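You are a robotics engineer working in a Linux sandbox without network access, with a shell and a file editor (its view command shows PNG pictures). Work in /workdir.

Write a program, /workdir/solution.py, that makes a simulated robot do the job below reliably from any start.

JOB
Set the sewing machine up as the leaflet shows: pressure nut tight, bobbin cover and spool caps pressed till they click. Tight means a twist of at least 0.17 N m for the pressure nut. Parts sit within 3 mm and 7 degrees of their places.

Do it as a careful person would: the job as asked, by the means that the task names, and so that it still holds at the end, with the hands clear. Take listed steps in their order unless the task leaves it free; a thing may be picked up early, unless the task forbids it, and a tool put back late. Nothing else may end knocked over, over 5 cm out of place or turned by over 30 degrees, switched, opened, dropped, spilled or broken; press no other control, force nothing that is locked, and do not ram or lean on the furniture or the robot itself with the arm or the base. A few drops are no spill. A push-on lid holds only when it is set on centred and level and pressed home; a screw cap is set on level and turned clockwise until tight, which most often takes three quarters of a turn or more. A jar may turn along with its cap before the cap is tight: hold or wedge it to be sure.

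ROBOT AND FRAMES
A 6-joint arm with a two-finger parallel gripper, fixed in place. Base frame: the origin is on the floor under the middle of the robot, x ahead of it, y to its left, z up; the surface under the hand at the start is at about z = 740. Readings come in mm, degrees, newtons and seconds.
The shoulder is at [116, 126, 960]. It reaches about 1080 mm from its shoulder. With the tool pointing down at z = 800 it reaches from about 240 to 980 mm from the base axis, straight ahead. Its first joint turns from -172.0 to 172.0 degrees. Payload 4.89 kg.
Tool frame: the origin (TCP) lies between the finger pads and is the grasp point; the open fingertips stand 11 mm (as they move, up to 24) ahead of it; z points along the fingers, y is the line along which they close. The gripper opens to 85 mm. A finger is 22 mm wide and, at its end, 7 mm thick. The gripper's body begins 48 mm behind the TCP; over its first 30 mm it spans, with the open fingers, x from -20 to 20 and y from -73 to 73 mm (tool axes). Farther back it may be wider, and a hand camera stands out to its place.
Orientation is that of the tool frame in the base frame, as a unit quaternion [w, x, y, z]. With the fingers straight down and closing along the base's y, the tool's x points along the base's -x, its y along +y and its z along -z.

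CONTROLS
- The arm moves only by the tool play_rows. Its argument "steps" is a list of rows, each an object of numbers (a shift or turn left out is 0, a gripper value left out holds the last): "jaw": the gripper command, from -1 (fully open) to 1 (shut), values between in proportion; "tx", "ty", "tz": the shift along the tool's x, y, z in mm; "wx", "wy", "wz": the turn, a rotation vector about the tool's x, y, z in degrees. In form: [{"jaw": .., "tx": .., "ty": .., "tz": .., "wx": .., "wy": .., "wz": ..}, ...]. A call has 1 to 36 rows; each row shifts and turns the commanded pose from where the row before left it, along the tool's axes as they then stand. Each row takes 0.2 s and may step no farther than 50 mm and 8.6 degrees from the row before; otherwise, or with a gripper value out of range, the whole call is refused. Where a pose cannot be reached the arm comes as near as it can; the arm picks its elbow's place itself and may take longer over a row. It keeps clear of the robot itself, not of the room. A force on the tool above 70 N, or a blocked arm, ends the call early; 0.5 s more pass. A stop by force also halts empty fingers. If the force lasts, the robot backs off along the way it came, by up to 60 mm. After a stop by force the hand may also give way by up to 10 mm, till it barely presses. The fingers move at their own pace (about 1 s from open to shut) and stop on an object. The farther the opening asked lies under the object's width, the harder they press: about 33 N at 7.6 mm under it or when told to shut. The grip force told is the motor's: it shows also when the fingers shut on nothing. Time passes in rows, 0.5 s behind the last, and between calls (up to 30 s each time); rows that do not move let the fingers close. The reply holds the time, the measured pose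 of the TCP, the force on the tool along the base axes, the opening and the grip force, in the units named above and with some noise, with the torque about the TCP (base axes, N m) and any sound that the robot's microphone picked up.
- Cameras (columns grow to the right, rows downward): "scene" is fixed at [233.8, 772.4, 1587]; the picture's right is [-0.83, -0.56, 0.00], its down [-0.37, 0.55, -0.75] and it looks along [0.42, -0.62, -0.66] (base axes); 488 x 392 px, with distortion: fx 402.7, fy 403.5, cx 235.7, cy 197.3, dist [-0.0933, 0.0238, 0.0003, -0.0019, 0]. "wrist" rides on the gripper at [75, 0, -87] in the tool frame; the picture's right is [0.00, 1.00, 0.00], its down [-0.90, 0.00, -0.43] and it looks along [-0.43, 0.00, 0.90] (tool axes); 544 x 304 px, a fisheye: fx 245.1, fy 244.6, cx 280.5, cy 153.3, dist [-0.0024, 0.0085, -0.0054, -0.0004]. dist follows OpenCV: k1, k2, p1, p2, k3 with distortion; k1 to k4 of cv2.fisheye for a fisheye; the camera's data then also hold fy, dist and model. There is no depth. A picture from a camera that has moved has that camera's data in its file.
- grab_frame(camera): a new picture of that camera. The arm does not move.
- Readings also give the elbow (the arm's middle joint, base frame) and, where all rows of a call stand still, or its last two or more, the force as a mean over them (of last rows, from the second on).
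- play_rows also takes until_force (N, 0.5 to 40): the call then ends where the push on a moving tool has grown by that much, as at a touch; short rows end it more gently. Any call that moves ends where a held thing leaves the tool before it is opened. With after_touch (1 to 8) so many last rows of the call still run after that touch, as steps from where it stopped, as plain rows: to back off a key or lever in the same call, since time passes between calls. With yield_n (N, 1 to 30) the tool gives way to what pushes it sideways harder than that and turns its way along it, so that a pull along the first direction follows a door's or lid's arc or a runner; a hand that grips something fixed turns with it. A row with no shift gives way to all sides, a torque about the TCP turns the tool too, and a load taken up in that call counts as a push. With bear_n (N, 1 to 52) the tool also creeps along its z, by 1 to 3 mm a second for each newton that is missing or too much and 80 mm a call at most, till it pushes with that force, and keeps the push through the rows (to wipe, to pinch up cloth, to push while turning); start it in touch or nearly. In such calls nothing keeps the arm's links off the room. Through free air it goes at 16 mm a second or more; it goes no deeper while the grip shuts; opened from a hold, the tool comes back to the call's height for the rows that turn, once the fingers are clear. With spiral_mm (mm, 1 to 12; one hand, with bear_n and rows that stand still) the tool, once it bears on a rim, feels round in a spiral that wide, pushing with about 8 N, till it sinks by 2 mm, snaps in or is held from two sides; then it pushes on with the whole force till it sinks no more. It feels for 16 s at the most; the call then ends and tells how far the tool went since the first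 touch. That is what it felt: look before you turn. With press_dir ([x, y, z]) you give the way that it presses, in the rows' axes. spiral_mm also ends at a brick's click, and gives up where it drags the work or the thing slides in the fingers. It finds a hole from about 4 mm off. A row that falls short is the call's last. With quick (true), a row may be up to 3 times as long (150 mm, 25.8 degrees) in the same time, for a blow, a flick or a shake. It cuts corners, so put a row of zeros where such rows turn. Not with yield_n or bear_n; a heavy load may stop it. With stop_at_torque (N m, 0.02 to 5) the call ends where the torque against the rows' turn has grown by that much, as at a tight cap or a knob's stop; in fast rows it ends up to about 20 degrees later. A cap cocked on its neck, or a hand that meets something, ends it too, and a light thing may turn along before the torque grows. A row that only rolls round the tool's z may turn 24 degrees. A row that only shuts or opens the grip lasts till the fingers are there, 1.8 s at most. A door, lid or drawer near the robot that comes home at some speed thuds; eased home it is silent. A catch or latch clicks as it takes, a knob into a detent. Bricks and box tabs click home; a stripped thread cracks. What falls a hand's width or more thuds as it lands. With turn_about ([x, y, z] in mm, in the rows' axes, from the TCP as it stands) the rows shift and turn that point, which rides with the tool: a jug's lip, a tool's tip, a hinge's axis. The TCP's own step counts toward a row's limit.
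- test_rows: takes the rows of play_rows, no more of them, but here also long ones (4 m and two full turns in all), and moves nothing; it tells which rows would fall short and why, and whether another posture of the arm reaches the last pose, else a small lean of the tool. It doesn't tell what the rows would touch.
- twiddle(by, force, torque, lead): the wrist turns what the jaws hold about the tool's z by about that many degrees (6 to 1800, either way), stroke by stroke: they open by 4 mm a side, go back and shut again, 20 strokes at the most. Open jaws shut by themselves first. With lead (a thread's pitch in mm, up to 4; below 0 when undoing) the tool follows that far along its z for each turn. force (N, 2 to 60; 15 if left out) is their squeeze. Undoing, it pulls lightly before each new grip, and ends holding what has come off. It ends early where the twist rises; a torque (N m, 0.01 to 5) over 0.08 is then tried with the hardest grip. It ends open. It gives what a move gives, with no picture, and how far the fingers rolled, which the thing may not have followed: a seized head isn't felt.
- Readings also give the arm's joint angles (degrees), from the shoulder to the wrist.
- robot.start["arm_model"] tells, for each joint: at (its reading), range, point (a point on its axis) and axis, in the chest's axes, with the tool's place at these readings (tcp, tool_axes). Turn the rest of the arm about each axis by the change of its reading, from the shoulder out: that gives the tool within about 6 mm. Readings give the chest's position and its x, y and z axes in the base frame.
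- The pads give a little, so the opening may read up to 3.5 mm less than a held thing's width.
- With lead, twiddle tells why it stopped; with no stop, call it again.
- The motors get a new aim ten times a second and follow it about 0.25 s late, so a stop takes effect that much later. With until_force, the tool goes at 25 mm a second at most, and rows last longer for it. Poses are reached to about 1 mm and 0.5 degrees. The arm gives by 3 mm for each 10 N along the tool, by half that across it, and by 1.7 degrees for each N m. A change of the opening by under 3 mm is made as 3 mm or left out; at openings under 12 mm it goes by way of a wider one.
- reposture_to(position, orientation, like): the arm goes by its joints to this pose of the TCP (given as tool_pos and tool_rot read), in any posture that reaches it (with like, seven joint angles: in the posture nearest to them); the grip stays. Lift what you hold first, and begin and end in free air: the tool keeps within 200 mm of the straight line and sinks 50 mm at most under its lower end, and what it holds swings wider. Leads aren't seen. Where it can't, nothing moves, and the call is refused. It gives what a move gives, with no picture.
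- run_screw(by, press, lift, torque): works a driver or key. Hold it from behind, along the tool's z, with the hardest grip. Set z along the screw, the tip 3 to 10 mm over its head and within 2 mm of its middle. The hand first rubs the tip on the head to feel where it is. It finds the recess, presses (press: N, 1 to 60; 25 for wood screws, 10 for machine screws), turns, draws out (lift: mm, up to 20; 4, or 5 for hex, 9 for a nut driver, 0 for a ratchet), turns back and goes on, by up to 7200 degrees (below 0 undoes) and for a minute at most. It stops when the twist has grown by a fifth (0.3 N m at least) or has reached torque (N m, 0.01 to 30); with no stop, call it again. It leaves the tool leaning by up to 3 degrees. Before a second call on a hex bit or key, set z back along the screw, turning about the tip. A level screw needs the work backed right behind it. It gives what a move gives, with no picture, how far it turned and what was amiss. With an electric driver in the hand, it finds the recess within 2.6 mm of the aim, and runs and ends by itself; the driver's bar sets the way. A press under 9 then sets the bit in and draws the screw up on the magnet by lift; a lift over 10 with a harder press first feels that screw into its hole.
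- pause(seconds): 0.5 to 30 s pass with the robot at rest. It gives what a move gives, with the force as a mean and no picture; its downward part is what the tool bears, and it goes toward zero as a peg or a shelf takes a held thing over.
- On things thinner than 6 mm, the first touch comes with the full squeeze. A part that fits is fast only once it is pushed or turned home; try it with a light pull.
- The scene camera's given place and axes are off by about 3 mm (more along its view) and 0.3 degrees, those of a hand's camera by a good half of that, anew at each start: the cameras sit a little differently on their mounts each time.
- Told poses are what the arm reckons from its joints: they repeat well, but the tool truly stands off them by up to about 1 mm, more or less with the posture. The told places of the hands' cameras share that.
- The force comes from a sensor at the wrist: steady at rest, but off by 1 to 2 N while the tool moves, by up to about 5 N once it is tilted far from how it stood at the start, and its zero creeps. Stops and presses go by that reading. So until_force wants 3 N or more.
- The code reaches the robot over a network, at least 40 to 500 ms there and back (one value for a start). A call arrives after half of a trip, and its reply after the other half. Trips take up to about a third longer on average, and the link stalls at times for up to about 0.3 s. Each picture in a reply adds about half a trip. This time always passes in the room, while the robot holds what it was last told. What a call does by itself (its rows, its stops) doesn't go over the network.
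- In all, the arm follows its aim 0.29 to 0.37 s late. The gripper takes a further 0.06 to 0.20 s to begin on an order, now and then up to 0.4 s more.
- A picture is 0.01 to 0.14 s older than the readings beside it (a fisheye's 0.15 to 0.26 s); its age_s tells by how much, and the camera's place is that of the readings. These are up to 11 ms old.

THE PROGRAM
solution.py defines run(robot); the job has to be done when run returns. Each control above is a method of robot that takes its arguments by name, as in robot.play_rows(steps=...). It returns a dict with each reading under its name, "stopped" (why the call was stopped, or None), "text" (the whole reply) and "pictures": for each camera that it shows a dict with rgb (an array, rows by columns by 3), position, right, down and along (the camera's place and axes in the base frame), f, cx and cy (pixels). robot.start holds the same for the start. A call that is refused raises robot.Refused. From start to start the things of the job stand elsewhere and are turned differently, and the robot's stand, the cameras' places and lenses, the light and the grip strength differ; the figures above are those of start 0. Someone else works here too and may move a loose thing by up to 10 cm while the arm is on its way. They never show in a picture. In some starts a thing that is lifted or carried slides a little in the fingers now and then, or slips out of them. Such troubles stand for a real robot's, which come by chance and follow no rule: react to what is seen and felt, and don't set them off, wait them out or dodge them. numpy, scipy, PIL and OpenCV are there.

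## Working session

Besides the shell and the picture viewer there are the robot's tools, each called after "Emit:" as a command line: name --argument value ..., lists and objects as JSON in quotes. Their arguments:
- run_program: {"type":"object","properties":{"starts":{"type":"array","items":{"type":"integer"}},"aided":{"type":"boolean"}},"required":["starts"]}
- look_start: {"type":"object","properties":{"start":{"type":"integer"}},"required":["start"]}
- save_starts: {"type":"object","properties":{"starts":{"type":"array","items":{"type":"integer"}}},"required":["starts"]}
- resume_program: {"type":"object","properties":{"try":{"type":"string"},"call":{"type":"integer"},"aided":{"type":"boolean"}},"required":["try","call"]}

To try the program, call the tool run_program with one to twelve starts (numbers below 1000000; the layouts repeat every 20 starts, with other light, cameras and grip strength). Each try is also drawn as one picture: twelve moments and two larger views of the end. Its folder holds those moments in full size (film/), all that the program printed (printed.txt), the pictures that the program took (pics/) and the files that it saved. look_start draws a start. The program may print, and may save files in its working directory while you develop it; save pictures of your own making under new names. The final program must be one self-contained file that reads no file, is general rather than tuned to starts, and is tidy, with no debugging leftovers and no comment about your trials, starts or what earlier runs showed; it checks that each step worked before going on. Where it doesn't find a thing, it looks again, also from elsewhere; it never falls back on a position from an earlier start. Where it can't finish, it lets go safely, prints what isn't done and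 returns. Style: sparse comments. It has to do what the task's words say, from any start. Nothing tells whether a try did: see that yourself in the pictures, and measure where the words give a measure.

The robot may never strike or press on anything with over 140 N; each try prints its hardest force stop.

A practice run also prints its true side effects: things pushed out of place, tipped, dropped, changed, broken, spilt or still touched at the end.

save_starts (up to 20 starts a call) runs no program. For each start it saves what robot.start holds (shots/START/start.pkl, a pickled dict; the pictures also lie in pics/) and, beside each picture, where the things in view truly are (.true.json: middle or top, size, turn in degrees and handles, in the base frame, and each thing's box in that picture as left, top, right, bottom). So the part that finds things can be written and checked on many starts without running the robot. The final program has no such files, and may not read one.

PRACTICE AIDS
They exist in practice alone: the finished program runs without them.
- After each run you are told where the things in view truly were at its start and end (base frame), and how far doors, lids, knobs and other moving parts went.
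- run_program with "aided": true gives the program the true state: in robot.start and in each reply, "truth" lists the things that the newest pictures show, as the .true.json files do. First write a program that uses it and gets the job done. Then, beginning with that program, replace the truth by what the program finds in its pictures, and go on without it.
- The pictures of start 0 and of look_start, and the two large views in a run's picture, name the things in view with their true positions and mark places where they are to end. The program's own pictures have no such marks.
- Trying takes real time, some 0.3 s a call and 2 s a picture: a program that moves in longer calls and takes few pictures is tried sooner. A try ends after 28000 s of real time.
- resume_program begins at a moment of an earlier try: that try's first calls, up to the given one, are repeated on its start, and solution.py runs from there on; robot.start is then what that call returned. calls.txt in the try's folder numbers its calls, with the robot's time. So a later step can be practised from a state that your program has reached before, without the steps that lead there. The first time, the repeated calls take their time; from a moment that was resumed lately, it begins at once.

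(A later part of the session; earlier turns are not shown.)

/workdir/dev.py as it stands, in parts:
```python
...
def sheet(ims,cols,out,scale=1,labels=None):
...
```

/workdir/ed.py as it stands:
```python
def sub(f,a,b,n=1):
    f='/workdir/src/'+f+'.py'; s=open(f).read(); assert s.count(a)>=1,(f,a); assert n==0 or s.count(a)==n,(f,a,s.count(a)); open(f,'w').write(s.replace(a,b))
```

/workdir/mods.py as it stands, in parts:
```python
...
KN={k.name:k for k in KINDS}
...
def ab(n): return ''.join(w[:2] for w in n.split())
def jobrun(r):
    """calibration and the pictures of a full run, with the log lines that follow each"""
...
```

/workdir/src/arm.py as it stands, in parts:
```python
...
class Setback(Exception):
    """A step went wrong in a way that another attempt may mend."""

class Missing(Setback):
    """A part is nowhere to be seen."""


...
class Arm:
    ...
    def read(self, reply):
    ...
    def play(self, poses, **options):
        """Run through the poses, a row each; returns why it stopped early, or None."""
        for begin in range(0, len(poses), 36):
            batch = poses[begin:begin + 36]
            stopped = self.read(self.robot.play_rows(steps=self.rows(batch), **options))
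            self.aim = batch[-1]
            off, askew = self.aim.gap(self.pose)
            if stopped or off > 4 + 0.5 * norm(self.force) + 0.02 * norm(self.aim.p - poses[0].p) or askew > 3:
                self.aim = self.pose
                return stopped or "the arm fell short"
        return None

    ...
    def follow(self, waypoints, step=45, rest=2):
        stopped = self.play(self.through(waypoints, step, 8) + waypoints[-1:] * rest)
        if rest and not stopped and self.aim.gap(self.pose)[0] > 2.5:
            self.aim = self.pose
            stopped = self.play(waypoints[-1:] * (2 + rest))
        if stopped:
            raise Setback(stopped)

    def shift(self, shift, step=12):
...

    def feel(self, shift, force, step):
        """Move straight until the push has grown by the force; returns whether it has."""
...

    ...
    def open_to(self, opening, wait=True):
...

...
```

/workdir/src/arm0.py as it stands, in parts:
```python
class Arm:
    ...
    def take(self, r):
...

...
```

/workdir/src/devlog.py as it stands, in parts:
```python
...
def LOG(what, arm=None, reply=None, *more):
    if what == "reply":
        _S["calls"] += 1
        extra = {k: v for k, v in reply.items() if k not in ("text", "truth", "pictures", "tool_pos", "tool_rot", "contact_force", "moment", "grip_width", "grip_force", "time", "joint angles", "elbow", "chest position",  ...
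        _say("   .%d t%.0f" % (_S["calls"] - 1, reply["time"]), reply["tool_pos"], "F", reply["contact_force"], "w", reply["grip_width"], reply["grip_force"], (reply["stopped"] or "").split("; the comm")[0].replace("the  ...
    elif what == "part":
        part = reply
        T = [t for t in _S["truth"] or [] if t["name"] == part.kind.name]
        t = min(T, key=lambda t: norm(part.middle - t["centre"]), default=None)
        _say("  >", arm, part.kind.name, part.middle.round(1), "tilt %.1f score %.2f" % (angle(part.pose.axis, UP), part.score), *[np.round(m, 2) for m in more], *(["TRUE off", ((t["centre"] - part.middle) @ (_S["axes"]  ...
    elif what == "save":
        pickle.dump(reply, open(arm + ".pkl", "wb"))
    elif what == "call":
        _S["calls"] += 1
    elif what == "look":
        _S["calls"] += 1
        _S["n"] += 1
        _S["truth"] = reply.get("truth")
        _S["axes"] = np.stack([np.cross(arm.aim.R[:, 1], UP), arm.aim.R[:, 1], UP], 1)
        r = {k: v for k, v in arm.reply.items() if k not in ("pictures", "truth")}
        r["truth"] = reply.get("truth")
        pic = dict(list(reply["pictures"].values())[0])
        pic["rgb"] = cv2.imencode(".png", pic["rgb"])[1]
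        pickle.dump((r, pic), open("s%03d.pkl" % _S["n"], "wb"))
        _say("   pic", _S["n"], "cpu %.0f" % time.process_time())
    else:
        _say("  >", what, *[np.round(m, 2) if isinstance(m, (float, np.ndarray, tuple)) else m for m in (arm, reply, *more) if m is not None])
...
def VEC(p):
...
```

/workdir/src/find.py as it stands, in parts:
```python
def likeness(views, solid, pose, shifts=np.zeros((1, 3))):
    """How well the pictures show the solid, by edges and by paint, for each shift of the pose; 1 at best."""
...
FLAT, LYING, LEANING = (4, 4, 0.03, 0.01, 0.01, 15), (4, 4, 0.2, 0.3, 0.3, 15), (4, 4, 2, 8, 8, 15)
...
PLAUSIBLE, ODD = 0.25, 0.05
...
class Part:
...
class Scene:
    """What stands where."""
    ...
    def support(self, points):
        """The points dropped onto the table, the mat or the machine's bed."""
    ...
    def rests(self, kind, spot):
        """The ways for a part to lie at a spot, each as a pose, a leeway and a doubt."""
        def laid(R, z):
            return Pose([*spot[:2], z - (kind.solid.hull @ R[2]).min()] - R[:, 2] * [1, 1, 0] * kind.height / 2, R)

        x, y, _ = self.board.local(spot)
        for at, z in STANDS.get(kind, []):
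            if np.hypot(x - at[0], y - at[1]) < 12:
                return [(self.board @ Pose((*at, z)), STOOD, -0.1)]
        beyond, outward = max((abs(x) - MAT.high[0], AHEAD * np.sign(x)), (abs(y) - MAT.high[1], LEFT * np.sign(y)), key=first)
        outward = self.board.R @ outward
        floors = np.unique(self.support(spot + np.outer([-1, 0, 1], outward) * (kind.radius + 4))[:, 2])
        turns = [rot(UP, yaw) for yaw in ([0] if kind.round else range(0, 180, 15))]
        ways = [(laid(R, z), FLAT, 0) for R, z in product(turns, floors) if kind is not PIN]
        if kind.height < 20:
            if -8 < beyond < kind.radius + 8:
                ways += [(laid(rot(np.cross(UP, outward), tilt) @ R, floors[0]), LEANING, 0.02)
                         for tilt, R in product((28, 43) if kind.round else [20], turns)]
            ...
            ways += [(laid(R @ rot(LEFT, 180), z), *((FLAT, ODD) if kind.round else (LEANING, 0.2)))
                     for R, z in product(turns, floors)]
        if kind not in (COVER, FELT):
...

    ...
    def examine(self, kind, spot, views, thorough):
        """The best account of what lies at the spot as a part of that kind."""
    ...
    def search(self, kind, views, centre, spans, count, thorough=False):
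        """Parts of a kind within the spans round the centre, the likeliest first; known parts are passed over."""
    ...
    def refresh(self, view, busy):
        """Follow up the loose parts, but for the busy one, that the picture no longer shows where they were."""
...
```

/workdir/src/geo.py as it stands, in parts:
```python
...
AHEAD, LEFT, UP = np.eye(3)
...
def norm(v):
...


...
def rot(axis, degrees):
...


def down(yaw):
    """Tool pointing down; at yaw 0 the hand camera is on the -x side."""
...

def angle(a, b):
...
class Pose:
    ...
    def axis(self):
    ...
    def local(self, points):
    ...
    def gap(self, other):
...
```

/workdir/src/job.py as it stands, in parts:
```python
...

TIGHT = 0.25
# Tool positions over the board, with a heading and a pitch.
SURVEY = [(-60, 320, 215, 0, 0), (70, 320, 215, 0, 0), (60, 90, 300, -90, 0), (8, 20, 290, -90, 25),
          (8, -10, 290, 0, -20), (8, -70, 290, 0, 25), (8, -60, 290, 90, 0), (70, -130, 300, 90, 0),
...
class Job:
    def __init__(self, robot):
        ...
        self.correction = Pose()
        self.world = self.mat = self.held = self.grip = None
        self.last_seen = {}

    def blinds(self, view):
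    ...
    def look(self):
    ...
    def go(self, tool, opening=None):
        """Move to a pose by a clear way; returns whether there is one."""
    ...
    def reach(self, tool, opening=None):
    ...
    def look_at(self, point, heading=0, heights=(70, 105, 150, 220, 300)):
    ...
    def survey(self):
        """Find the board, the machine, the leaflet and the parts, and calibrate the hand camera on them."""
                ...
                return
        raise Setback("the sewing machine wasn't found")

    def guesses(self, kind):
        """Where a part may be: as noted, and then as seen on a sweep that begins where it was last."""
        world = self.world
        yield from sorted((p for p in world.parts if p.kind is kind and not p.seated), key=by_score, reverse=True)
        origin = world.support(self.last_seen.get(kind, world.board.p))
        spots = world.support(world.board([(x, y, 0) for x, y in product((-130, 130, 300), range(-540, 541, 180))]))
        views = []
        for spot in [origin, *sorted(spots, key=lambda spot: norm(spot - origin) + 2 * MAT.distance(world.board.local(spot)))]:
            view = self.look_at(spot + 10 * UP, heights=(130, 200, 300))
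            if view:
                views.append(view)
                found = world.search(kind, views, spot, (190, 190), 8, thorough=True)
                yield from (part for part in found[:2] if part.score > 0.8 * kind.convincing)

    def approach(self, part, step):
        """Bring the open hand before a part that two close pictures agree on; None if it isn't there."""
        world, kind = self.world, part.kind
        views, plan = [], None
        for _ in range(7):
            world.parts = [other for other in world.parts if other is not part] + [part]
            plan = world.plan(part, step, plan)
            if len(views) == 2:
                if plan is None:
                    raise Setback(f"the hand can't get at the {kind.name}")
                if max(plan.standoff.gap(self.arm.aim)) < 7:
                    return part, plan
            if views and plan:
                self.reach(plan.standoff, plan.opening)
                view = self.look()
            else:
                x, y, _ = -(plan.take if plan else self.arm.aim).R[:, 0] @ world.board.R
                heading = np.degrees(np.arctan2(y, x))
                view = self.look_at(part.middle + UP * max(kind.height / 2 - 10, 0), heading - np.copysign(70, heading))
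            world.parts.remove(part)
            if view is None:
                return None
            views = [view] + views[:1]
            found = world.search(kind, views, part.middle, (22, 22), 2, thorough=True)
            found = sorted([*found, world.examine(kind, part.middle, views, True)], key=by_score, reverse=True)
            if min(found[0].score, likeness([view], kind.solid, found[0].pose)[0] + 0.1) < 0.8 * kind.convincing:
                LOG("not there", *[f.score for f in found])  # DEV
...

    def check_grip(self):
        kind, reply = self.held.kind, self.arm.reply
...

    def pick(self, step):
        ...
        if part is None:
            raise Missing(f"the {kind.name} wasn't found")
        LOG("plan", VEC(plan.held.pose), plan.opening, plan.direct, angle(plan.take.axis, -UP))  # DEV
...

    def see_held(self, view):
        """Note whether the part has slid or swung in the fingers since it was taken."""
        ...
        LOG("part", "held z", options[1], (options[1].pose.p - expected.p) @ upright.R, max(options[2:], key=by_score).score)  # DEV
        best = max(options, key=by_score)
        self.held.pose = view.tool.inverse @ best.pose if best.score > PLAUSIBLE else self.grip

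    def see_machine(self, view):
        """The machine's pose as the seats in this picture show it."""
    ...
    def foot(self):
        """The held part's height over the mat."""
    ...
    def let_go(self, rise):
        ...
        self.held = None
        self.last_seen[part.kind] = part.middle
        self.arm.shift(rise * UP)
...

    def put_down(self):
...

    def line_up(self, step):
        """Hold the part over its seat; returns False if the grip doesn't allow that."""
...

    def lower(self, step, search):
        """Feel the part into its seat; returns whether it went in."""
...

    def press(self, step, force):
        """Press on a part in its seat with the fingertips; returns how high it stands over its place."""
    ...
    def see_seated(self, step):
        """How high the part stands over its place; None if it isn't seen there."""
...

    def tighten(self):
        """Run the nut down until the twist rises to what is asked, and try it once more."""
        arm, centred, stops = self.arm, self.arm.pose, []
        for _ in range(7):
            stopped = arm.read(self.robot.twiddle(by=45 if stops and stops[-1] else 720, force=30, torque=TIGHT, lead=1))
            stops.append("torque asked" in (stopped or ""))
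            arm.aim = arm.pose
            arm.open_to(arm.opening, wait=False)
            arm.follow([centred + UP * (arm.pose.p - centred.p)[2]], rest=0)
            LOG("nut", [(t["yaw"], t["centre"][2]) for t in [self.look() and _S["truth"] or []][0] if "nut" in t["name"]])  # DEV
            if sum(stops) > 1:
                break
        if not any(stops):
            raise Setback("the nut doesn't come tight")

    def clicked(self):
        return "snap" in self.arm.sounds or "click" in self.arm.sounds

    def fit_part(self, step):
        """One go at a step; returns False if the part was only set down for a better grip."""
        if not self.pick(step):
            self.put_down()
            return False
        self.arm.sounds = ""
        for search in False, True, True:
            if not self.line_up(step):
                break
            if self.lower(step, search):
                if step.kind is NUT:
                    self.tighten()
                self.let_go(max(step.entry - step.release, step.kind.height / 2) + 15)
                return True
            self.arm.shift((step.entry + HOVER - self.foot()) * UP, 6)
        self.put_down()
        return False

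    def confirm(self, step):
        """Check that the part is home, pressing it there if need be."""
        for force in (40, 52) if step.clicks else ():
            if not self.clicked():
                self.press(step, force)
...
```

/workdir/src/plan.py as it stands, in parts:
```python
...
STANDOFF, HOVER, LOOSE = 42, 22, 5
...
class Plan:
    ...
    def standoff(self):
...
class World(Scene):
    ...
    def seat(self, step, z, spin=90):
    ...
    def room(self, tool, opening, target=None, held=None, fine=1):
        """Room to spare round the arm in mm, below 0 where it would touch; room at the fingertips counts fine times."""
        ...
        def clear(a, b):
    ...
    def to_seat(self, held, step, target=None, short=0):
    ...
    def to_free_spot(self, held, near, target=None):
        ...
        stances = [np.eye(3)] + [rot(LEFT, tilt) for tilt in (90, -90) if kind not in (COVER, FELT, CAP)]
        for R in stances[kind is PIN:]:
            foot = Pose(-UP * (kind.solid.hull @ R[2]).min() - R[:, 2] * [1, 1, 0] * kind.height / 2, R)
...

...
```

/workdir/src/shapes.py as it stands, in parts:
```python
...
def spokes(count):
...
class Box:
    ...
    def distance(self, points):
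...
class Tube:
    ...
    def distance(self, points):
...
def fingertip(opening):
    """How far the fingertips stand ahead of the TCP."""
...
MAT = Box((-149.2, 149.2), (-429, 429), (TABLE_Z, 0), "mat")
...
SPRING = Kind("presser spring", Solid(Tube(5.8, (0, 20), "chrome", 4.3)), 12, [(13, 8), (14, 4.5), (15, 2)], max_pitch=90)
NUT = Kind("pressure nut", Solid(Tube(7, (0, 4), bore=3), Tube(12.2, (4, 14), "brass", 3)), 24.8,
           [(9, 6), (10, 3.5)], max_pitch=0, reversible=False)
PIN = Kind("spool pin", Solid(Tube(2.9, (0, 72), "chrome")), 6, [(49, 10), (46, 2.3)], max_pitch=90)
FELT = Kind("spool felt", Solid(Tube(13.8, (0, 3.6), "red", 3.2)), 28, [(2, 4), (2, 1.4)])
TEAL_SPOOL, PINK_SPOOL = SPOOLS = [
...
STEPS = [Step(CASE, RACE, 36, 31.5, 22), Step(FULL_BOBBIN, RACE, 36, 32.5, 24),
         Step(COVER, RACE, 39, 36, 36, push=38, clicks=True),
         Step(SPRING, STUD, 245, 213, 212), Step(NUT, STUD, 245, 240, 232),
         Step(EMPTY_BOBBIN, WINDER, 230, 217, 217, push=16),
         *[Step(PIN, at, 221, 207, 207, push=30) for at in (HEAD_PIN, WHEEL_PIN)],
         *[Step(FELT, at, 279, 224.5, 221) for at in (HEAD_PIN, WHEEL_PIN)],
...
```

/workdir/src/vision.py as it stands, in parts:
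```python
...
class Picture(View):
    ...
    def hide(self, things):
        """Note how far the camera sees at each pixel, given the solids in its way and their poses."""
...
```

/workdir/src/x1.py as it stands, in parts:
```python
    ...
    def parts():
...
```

View /workdir/v/a.png

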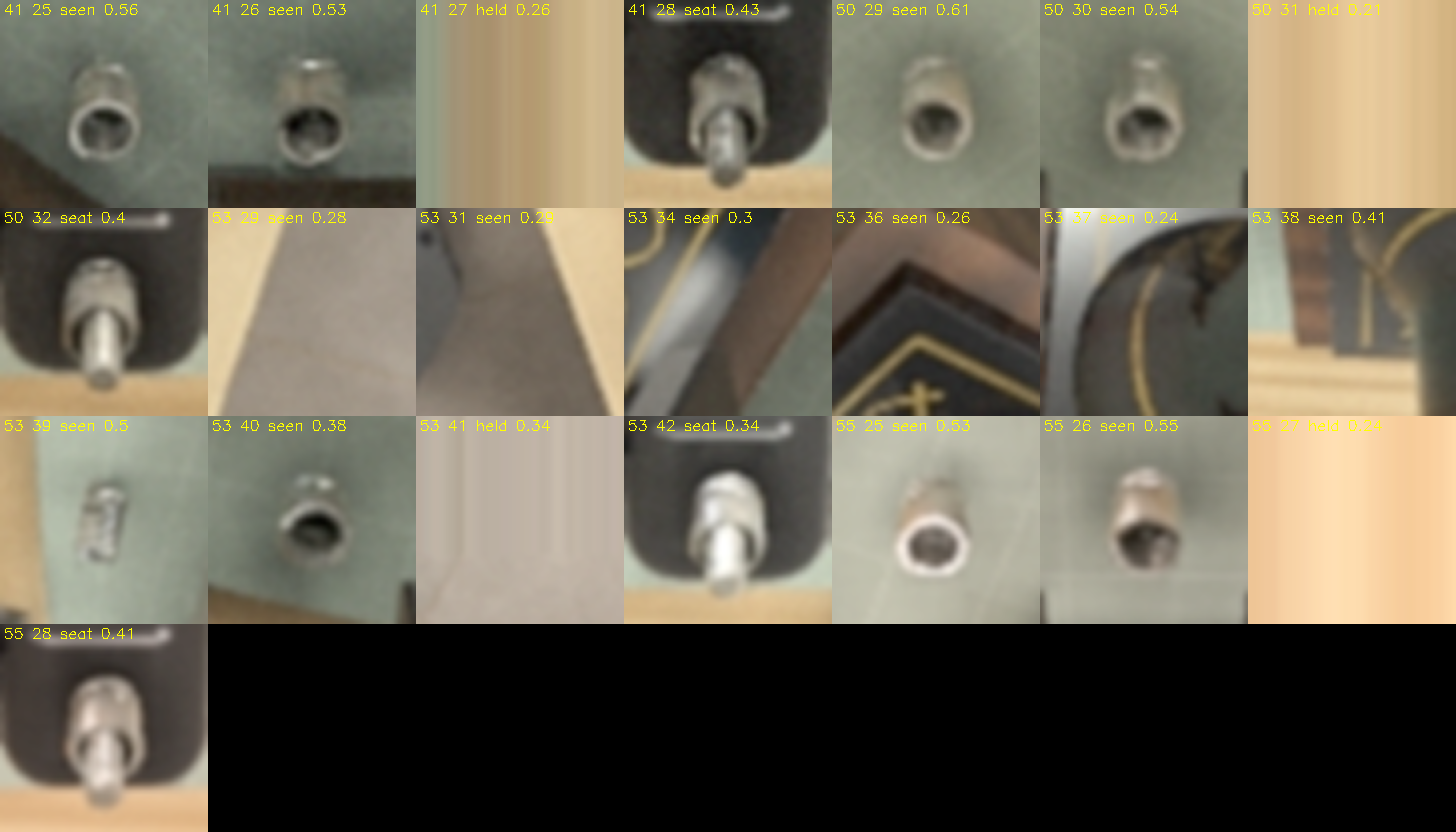

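```bash
cd /workdir && export OMP_NUM_THREADS=1 OPENBLAS_NUM_THREADS=1 && python3 - <<'E'
from ed import sub
sub('arm','off > 4 + 0.5 * norm(self.force) + 0.02 * norm(self.aim.p - poses[0].p) or askew > 3','off > 15 + 0.5 * norm(self.force) or askew > 4')
sub('arm','''        if rest and not stopped and self.aim.gap(self.pose)[0] > 2.5:
            self.aim = self.pose
            stopped = self.play(waypoints[-1:] * (2 + rest))
        if stopped:
            raise Setback(stopped)
''','''        if not stopped and self.aim.gap(self.pose)[0] > 2.5:
            self.aim = self.pose
            stopped = self.play(waypoints[-1:] * (1 + rest))
        if stopped or self.aim.gap(self.pose)[0] > 4:
            self.aim = self.pose
            raise Setback(stopped or "the arm fell short")
''')
sub('shapes','[(49, 10), (46, 2.3)]','[(49, 10), (56, 2.3), (56, 1.7)]')
sub('shapes','[(2, 4), (2, 1.4)]','[(2, 4), (2, 1.4), (2, 0.8)]')
sub('plan','stances[kind is PIN:]','stances')
sub('find','for R, z in product(turns, floors) if kind is not PIN]','for R, z in product(turns, floors)]')
sub('find','ways = [(laid(R, z), FLAT, 0) for','ways = [(laid(R, z), FLAT, ODD * (kind is PIN)) for')
s=open('src/job.py').read()
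s=s.replace('''        self.world = self.mat = self.held = self.grip = None
        self.last_seen = {}
''','''        self.world = self.mat = None
        self.held = self.plan = None
        self.last_seen, self.delivered = None, False
''')
a=s.index('    def guesses'); b=s.index('    def check_grip')
s=s[:a]+'''    def guesses(self, kind):
        """Where a part may be: as noted, and then as seen on a sweep that begins where it was last."""
        world = self.world
        yield from sorted((p for p in world.parts if p.kind is kind and not p.seated), key=by_score, reverse=True)
        origin = world.support(self.last_seen)
        spots = world.support(world.board([(x, y, 0) for x, y in product((-130, 130, 300), range(-540, 541, 180))]))
        views, found, tried = [], [], []

        def untried(least):
            for part in sorted(found, key=by_score, reverse=True)[:len(tried) + 3]:
                if part.score > least and all(norm(part.middle - other.middle) > 15 for other in tried):
                    tried.append(part)
                    yield part

        for spot in [origin, *sorted(spots, key=lambda spot: norm(spot - origin) + MAT.distance(world.board.local(spot)))]:
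            view = self.look_at(spot + 10 * UP, heights=(130, 200, 300))
            if view:
                views.append(view)
                fresh = world.search(kind, views, spot, (190, 190), 8, thorough=True)
                LOG("sweep", world.board.local(spot)[:2].round(), *[f.score for f in fresh[:2]])  # DEV
                found = fresh + [part for part in found if not any(map(part.overlaps, fresh))]
                yield from untried(kind.convincing * (1 if len(views) % 5 else 0.7))

    def approach(self, part, step):
        """Bring the open hand before a part that two close pictures agree on; None if that fails."""
        world, kind = self.world, part.kind
        views, plan, misses = [], None, 0
        for _ in range(8):
            world.parts = [other for other in world.parts if other is not part] + [part]
            plan = world.plan(part, step, plan)
            if len(views) == 2:
                self.last_seen = part.middle
                if plan is None:
                    print(f"{kind.name}: the hand can't get at it")
                    LOG("NOPLAN")  # DEV
                    break
                if max(plan.standoff.gap(self.arm.aim)) < 7:
                    return part, plan
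            if views and plan:
                self.reach(plan.standoff, plan.opening)
                view = self.look()
            else:
                x, y, _ = -(plan.take if plan else self.arm.aim).R[:, 0] @ world.board.R
                heading = np.degrees(np.arctan2(y, x))
                view = self.look_at(part.middle + UP * max(kind.height / 2 - 10, 0), heading - np.copysign(70, heading))
            if view is None:
                break
            world.parts.remove(part)
            views = [view] + views[:1]
            seen = max([world.examine(kind, part.middle, views, True),
                        *world.search(kind, views, part.middle, (22, 22), 2, thorough=True)], key=by_score)
            if min(seen.score, likeness([view], kind.solid, seen.pose)[0] + 0.1) < 0.8 * kind.convincing:
                LOG("not there", seen.score)  # DEV
                views, misses = [view], misses + 1
                seen = next(iter(world.search(kind, views, part.middle, (130, 130), 6, thorough=True)), None)
            if not seen or misses > 2 or seen.score < kind.convincing * (1 if len(views) == 2 else 0.8):
                return None
            part = seen
            LOG("part", "seen", part)  # DEV
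            world.parts.append(part)
            world.refresh(view, part)
        world.parts.remove(part)
        return None

'''+s[b:]
a=s.index('    def check_grip'); b=s.index('    def see_held')
s=s[:a]+'''    def gripping(self):
        width, reply = self.held.kind.width, self.arm.reply
        return width - 4.5 < reply["grip_width"] < width + 2.5 and reply["grip_force"] > 4

    def check_grip(self):
        if not self.gripping():
            raise Setback("it isn't in the fingers as it should be")

    def pick(self, step):
        arm, kind = self.arm, step.kind
        part, plan = next(filter(None, (self.approach(guess, step) for guess in self.guesses(kind))), (None, None))
        if part is None:
            raise Missing(f"no {kind.name} was found within the hand's reach")
        LOG("plan", VEC(plan.held.pose), plan.opening, plan.direct, angle(plan.take.axis, -UP))  # DEV
        arm.follow([plan.standoff], rest=0)
        if abs(arm.opening - plan.opening) > 2:
            arm.open_to(plan.opening)
        if arm.feel(plan.take.p - arm.aim.p, 6, 3.5) and norm(arm.pose.p - plan.take.p) > 2:
            self.world.failed.append(plan.take)
            raise Setback("the fingers met something on the way")
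        arm.open_to(kind.width - (8 if step.push > 20 else 5.5))
        self.held, self.plan = copy.copy(plan.held), plan
        self.check_grip()
        self.world.parts.remove(part)
        tool = arm.look().tool
        self.held.pose = plan.held.pose = plan.held.pose + (plan.take.p - tool.p) @ tool.R * [1, 0, 1]
        arm.shift(25 * UP, 6)
        self.check_grip()

'''+s[b:]
s=s.replace('self.grip\n','self.plan.held.pose\n')
s=s.replace('''        best = max(options, key=by_score)
        self.held.pose =''','''        best = max([options[0], *[part for part in options if max(part.pose.gap(expected)) > 1.7]], key=by_score)
        self.held.pose =''')
s=s.replace('self.last_seen[part.kind] = part.middle','self.last_seen = part.middle')
a=s.index('    def line_up'); b=s.index('    def lower')
s=s[:a]+'''    def line_up(self, step, aside):
        """Hold the part just over its seat, aside by so much along the fingers' width; False if the grip forbids it."""
        world = self.world
        for _ in range(3):
            goal = next(filter(None, (world.to_seat(self.held, step, short=short)[1] for short in (0, 1.5))), None)
            if goal is None or angle(self.held.pose.axis, -UP) > step.kind.max_pitch + 8:
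                return False
            over = Pose((*step.at, step.entry + HOVER), world.machine.R.T @ goal.R)
            self.reach(world.machine @ over @ self.held.pose.inverse)
            self.check_grip()
            view = self.look()
            self.see_held(view)
            view.hide(self.blinds(view) + [(step.kind.solid, view.tool @ self.held.pose)])
            tool = self.see_machine(view) @ over @ self.held.pose.inverse
            if tool.gap(view.tool)[1] < 3:
                self.arm.follow([tool + (8 - HOVER) * UP + aside * np.cross(tool.R[:, 1], UP)], 8, 0)
                return True
        return False

'''+s[b:]
a=s.index('    def tighten')
s=s[:a]+'''    def tighten(self):
        """Run the nut down until the twist rises to what is asked, and try it once more."""
        arm, centred, stops = self.arm, self.arm.pose, []
        for _ in range(7):
            stopped = arm.read(self.robot.twiddle(by=45 if stops and stops[-1] else 720, force=30, torque=TIGHT, lead=1))
            stops.append("torque asked" in (stopped or ""))
            arm.aim = arm.pose
            arm.open_to(arm.opening, wait=False)
            arm.follow([centred + UP * (arm.pose.p - centred.p)[2]], rest=0)
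            if sum(stops) > 1:
                break
        self.tight = any(stops)

    def clicked(self):
        return "snap" in self.arm.sounds or "click" in self.arm.sounds

    def deliver(self, step):
        """Put the held part into its seat, or else down on the mat for a better grip."""
        self.arm.sounds = ""
        for attempt, aside in enumerate((0, 0, 1, -1) if self.plan.direct else ()):
            if not self.line_up(step, aside):
                break
            if self.lower(step, attempt > 0):
                if step.kind is NUT:
                    self.tighten()
                self.delivered = True
                self.let_go(max(step.entry - step.release, step.kind.height / 2) + 15)
                return
            self.arm.shift((step.entry + HOVER - self.foot()) * UP, 6)
        self.put_down()

    def retighten(self, step, proud):
        height, depth = NUT.holds[0]
        z = step.home + max(proud - 1, 0) + height - depth + fingertip(NUT.width)
        tools = [self.world.seat(step, z) @ Pose(R=down(heading)) for heading in range(0, 360, 15)]
        self.reach(min(tools, key=self.world.awkwardness) + HOVER * UP, NUT.width + 12)
        self.arm.feel(-HOVER * UP, 6, 2)
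        self.tighten()
        self.arm.shift(HOVER * UP)

    def confirm(self, step):
        """Whether the part is home, after pressing or turning it there if need be."""
        if step.push and not step.clicks:
            return abs(self.press(step, 40)) < 2.5 or abs(self.press(step, 52)) < 2.5
        proud = self.see_seated(step)
        if proud is None or step.kind is SPRING:
            return proud is not None or step.clicks and self.clicked()
        if step.kind is NUT:
            if proud > 3 or not self.tight:
                self.retighten(step, proud)
            return self.tight
        for force in (40, 52) if step.clicks else (12,):
            if proud > 2.5 or step.clicks and not self.clicked():
                proud = self.press(step, force)
        if step.clicks and not self.clicked():
            print(f"{step.kind.name}: no click was heard")
            return abs(proud) < 0.7
        return abs(proud) <= 2.5

    def collect_itself(self, step):
        """After a setback: see whether the part is still held, and back away from whatever is near."""
        arm = self.arm
        arm.read(self.robot.pause(seconds=0.5))
        arm.aim = arm.pose
        if self.held and not self.gripping():
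            part = Part(step.kind, arm.pose @ self.held.pose)
            self.plan.direct = False
            if arm.reply["grip_force"] < 4 or arm.opening < 2 or norm(arm.pose.p - self.plan.take.p) < 5:
                self.last_seen, self.held = part.middle, None
                self.delivered = norm(self.world.seat(step, 0).local(part.middle)[:2]) < 15
                arm.open_to(max(arm.opening, step.kind.width) + LOOSE)
        if self.world.room(arm.aim, arm.opening, held=self.held) < 10:
            backs = [arm.aim + 30 * way for way in (-arm.aim.axis, UP)]
            arm.follow([max(backs, key=lambda pose: self.world.room(pose, arm.opening, held=self.held))], 10, 0)

    def do(self, step):
        world = self.world
        world.failed.clear()
        noted = [part.middle for part in world.parts if part.kind is step.kind and not part.seated]
        self.last_seen, self.delivered = [*noted, world.board(BEHIND_MACHINE)][0], False
        shaken = False
        for _ in range(12):
            try:
                if shaken:
                    shaken = False
                    self.collect_itself(step)
                if not self.delivered:
                    if not self.held:
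                        self.pick(step)
                    self.deliver(step)
                self.delivered = self.delivered and self.confirm(step)
                if self.delivered:
                    world.parts.append(Part(step.kind, world.seat(step, step.home), 1, seated=True))
                    return
            except (Setback, self.robot.Refused) as setback:
                print(f"{step.kind.name}: {setback}")
                LOG("SETBACK", str(setback))  # DEV
                shaken = True
        raise GiveUp(f"the {step.kind.name} couldn't be fitted")

    def withdraw(self, step):
        """Set down what the hand may still hold, and leave it clear of the machine."""
        for _ in range(3):
            try:
                self.collect_itself(step)
                if self.held:
                    self.put_down()
                if any(self.go(self.world.board @ Pose((x, 0, 400), down(0)), 85) for x in (-100, -40, -160)):
                    return
            except (Setback, self.robot.Refused) as setback:
                print(f"withdrawing: {setback}")
        print("The hand couldn't withdraw.")


def run(robot):
    job, left = Job(robot), list(STEPS)
    LOG("job", job)  # DEV
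    try:
        job.survey()
        for step in STEPS:
            LOG("STEP", step.kind.name)  # DEV
            job.do(step)
            left.remove(step)
    except (GiveUp, Setback, robot.Refused) as trouble:
        print(f"Stopped: {trouble}")
    if job.world:
        job.withdraw((left or STEPS)[0])
    print("Not done: " + ", ".join(step.kind.name for step in left) if left else "The sewing machine is set up.")
'''
s=s.replace('Missing(','GiveUp(').replace('''raise Setback("the sewing machine wasn't found")''','''raise GiveUp("the sewing machine wasn't found")''')
s=s.replace('TIGHT = 0.25\n','TIGHT = 0.25\nBEHIND_MACHINE = 130, 0, 0\n').replace('self.last_seen, self.delivered = None, False','self.last_seen, self.delivered, self.tight = None, False, False')
open('src/job.py','w').write(s)
sub('arm','''class Missing(Setback):
    """A part is nowhere to be seen."""''','''class GiveUp(Exception):
    """The job can't go on."""''')
sub('devlog','''    elif what == "save":''','''    elif what == "job":
        INJECT(arm)
    elif what == "save":''')
open('src/devlog.py','a').write('def INJECT(job):\n    pass\n')
E
cat > t_f.py <<'E'
from mods import *
import re
LOG=lambda *a:None
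def nums(s): return [float(x) for x in re.findall(r'-?\d+\.?\d*',s)]
for r in ['runs/012_start22','runs/014_start53','runs/014_start50','runs/014_start49']:
    b,m,L,view,_=jobrun(r); sc=Scene(b); sc.machine=m; k=0
    for n,ls in L.items():
        for l in ls[1:]:
            if re.match('seen (presser|spool pin)',l) or (n>75 and l.startswith('seen')):
                kind=KN[ls[0]]; v=view(n); p=sc.examine(kind,np.array(nums(l)[:3]),[v],True); k+=1
                true='TRUE' in l and norm(np.array(nums(l.split('TRUE')[1])[:3]))<6
                if k>14 or true and kind is not SPRING: continue
                pts=p.pose(kind.solid.hull); d=spokes(8)@rot(UP,np.degrees(np.arctan2(*p.pose.axis[1::-1]))).T
                sh=likeness([v],kind.solid,p.pose,d*np.ptp(pts@d.T,axis=0)[:,None]); sh2=likeness([v],kind.solid,p.pose,.5*d*np.ptp(pts@d.T,axis=0)[:,None])
                print(r[-2:],n,ab(kind.name),true,b.local(p.middle).round(),'%.2f'%p.score,'tilt %.0f'%angle(p.pose.axis,UP),np.sort(sh)[-2:],np.sort(sh2)[-2:])
b,m,L,view,_=jobrun('runs/014_start53'); sheet([view(n).rgb for n in (28,29,31,32)],2,'v/a.png')
E
python3 t_f.py
```

```text
22 29 prsp True [ 37. 419.  10.] 0.62 tilt 0 [-0.18 -0.07] [-0.05 -0.01]
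22 30 prsp True [ 37. 419.  10.] 0.55 tilt 0 [-0.1  -0.02] [-0.04  0.01]
22 50 sppi False [  -9. -174.   39.] -1.00 tilt 0 [-0.16 -0.15] [-0.17 -0.17]
22 51 sppi False [ -48. -162.   41.] 0.39 tilt 90 [0.25 0.3 ] [0.29 0.33]
22 52 sppi False [ -80. -128.   41.] 0.54 tilt 90 [0.39 0.4 ] [0.38 0.47]
22 53 sppi False [-80.  22.  41.] 0.59 tilt 90 [0.46 0.51] [0.54 0.6 ]
22 54 sppi False [-79.  61.  41.] 0.37 tilt 90 [0.26 0.4 ] [0.39 0.45]
22 55 sppi False [-85.   1.  41.] 0.49 tilt 90 [0.39 0.44] [0.38 0.56]
22 56 sppi False [-78.  45.  41.] 0.30 tilt 90 [0.25 0.32] [0.36 0.45]
22 57 sppi False [-79. -12.  41.] 0.43 tilt 90 [0.4  0.45] [0.4  0.44]
53 29 prsp False [-245.  -19.   -4.] 0.28 tilt 90 [0.32 0.32] [0.32 0.32]
53 31 prsp False [-245.  -19.   -4.] 0.29 tilt 90 [0.3 0.3] [0.29 0.32]
53 34 prsp False [83. -4. 44.] 0.28 tilt 90 [0.13 0.25] [0.2  0.27]
53 36 prsp False [  72. -160.   36.] 0.11 tilt 90 [0.17 0.21] [0.09 0.21]
53 37 prsp False [  -4. -147.   54.] -1.00 tilt 0 [-0.02  0.12] [0.01 0.01]
53 38 prsp False [  36. -158.   48.] 0.41 tilt 0 [0.17 0.21] [0.22 0.25]
53 39 prsp True [129. -51.  10.] 0.50 tilt 0 [-0.15  0.08] [0.13 0.25]
53 40 prsp True [130. -50.  10.] 0.34 tilt 0 [-0.22 -0.22] [-0.07 -0.  ]
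50 29 prsp True [107. 393.  10.] 0.61 tilt 0 [-0.18 -0.1 ] [0.05 0.07]
50 30 prsp True [107. 393.  10.] 0.48 tilt 0 [-0.25  0.01] [-0.02  0.1 ]
49 29 prsp True [-32. 266.  10.] 0.54 tilt 0 [-0.19 -0.19] [-0.06  0.01]
49 30 prsp True [-31. 266.  10.] 0.44 tilt 0 [-0.19 -0.18] [-0.    0.03]
49 82 spca False [263. 254.  -1.] 0.46 tilt 111 [0.45 0.54] [0.54 0.54]
49 83 spca False [290. 189.   2.] 0.34 tilt 33 [-0.22 -0.11] [-0.02  0.01]
49 84 spca False [214. 179.  -1.] 0.29 tilt 128 [0.28 0.3 ] [0.32 0.34]
49 85 spca False [289. 276.  -1.] 0.43 tilt 113 [0.49 0.49] [0.49 0.51]
49 86 spca False [282. 202.  -2.] 0.37 tilt 0 [-0.02  0.1 ] [-0.04 -0.01]
49 87 spca False [283. 205.  -2.] 0.37 tilt 0 [0.05 0.11] [-0.11  0.04]
49 88 spca False [281. 180.   2.] 0.34 tilt 25 [-0.19 -0.11] [-0.01  0.04]
49 95 spca False [ 22. 138.  49.] 0.38 tilt 117 [-0.09 -0.08] [0.34 0.36]
```

View /workdir/v/a.png

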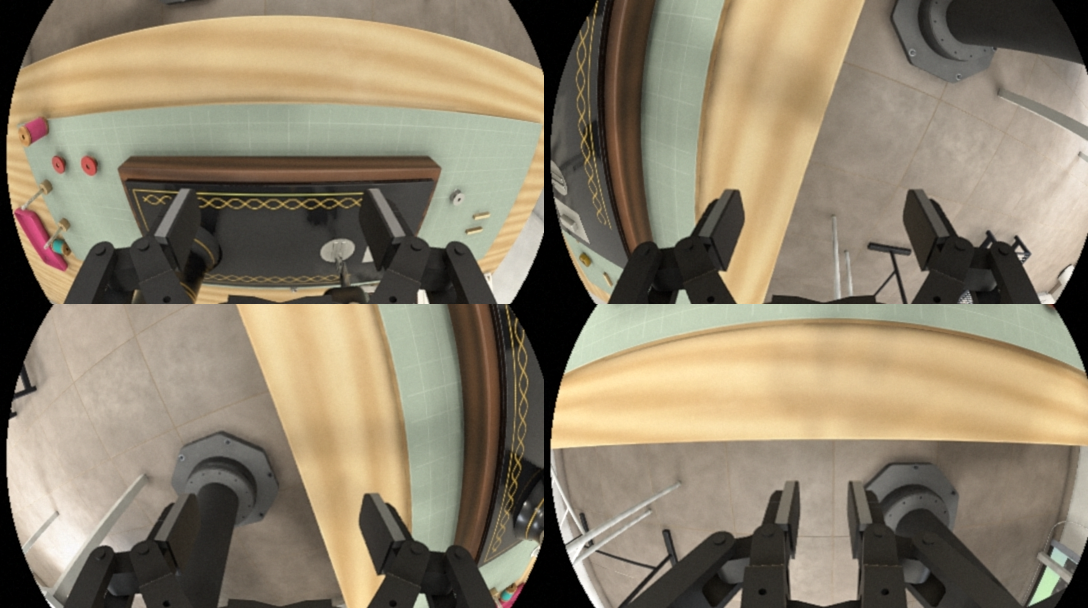

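```bash
cd /workdir && wc -l src/*.py && cat build.sh && ls runs
```

```text
  157 src/arm.py
   67 src/arm0.py
   42 src/devlog.py
  238 src/find.py
  129 src/geo.py
  451 src/job.py
  212 src/plan.py
  286 src/shapes.py
  168 src/vision.py
   41 src/x1.py
   29 src/x2.py
 1820 total
#!/bin/bash
cd /workdir/src
if [ "$1" = dev ]; then cat geo.py devlog.py shapes.py vision.py find.py arm.py plan.py job.py > ../solution.py
else cat geo.py shapes.py vision.py find.py arm.py plan.py job.py | grep -v '# DEV$' > ../solution.py; fi
python3 -c "import ast;ast.parse(open('/workdir/solution.py').read())"
002_start1
003_start0
004_start0
005_start11
006_start11
007_start11
008_start22
008_start25
008_start26
009_start22
009_start25
009_start26
010_start26
011_start23
011_start27
011_start28
011_start29
011_start32
011_start33
011_start34
011_start35
011_start36
011_start37
011_start38
011_start40
012_start22
012_start28
013_start28
013_start32
013_start34
014_start41
014_start43
014_start44
014_start49
014_start50
014_start51
014_start53
014_start55
```

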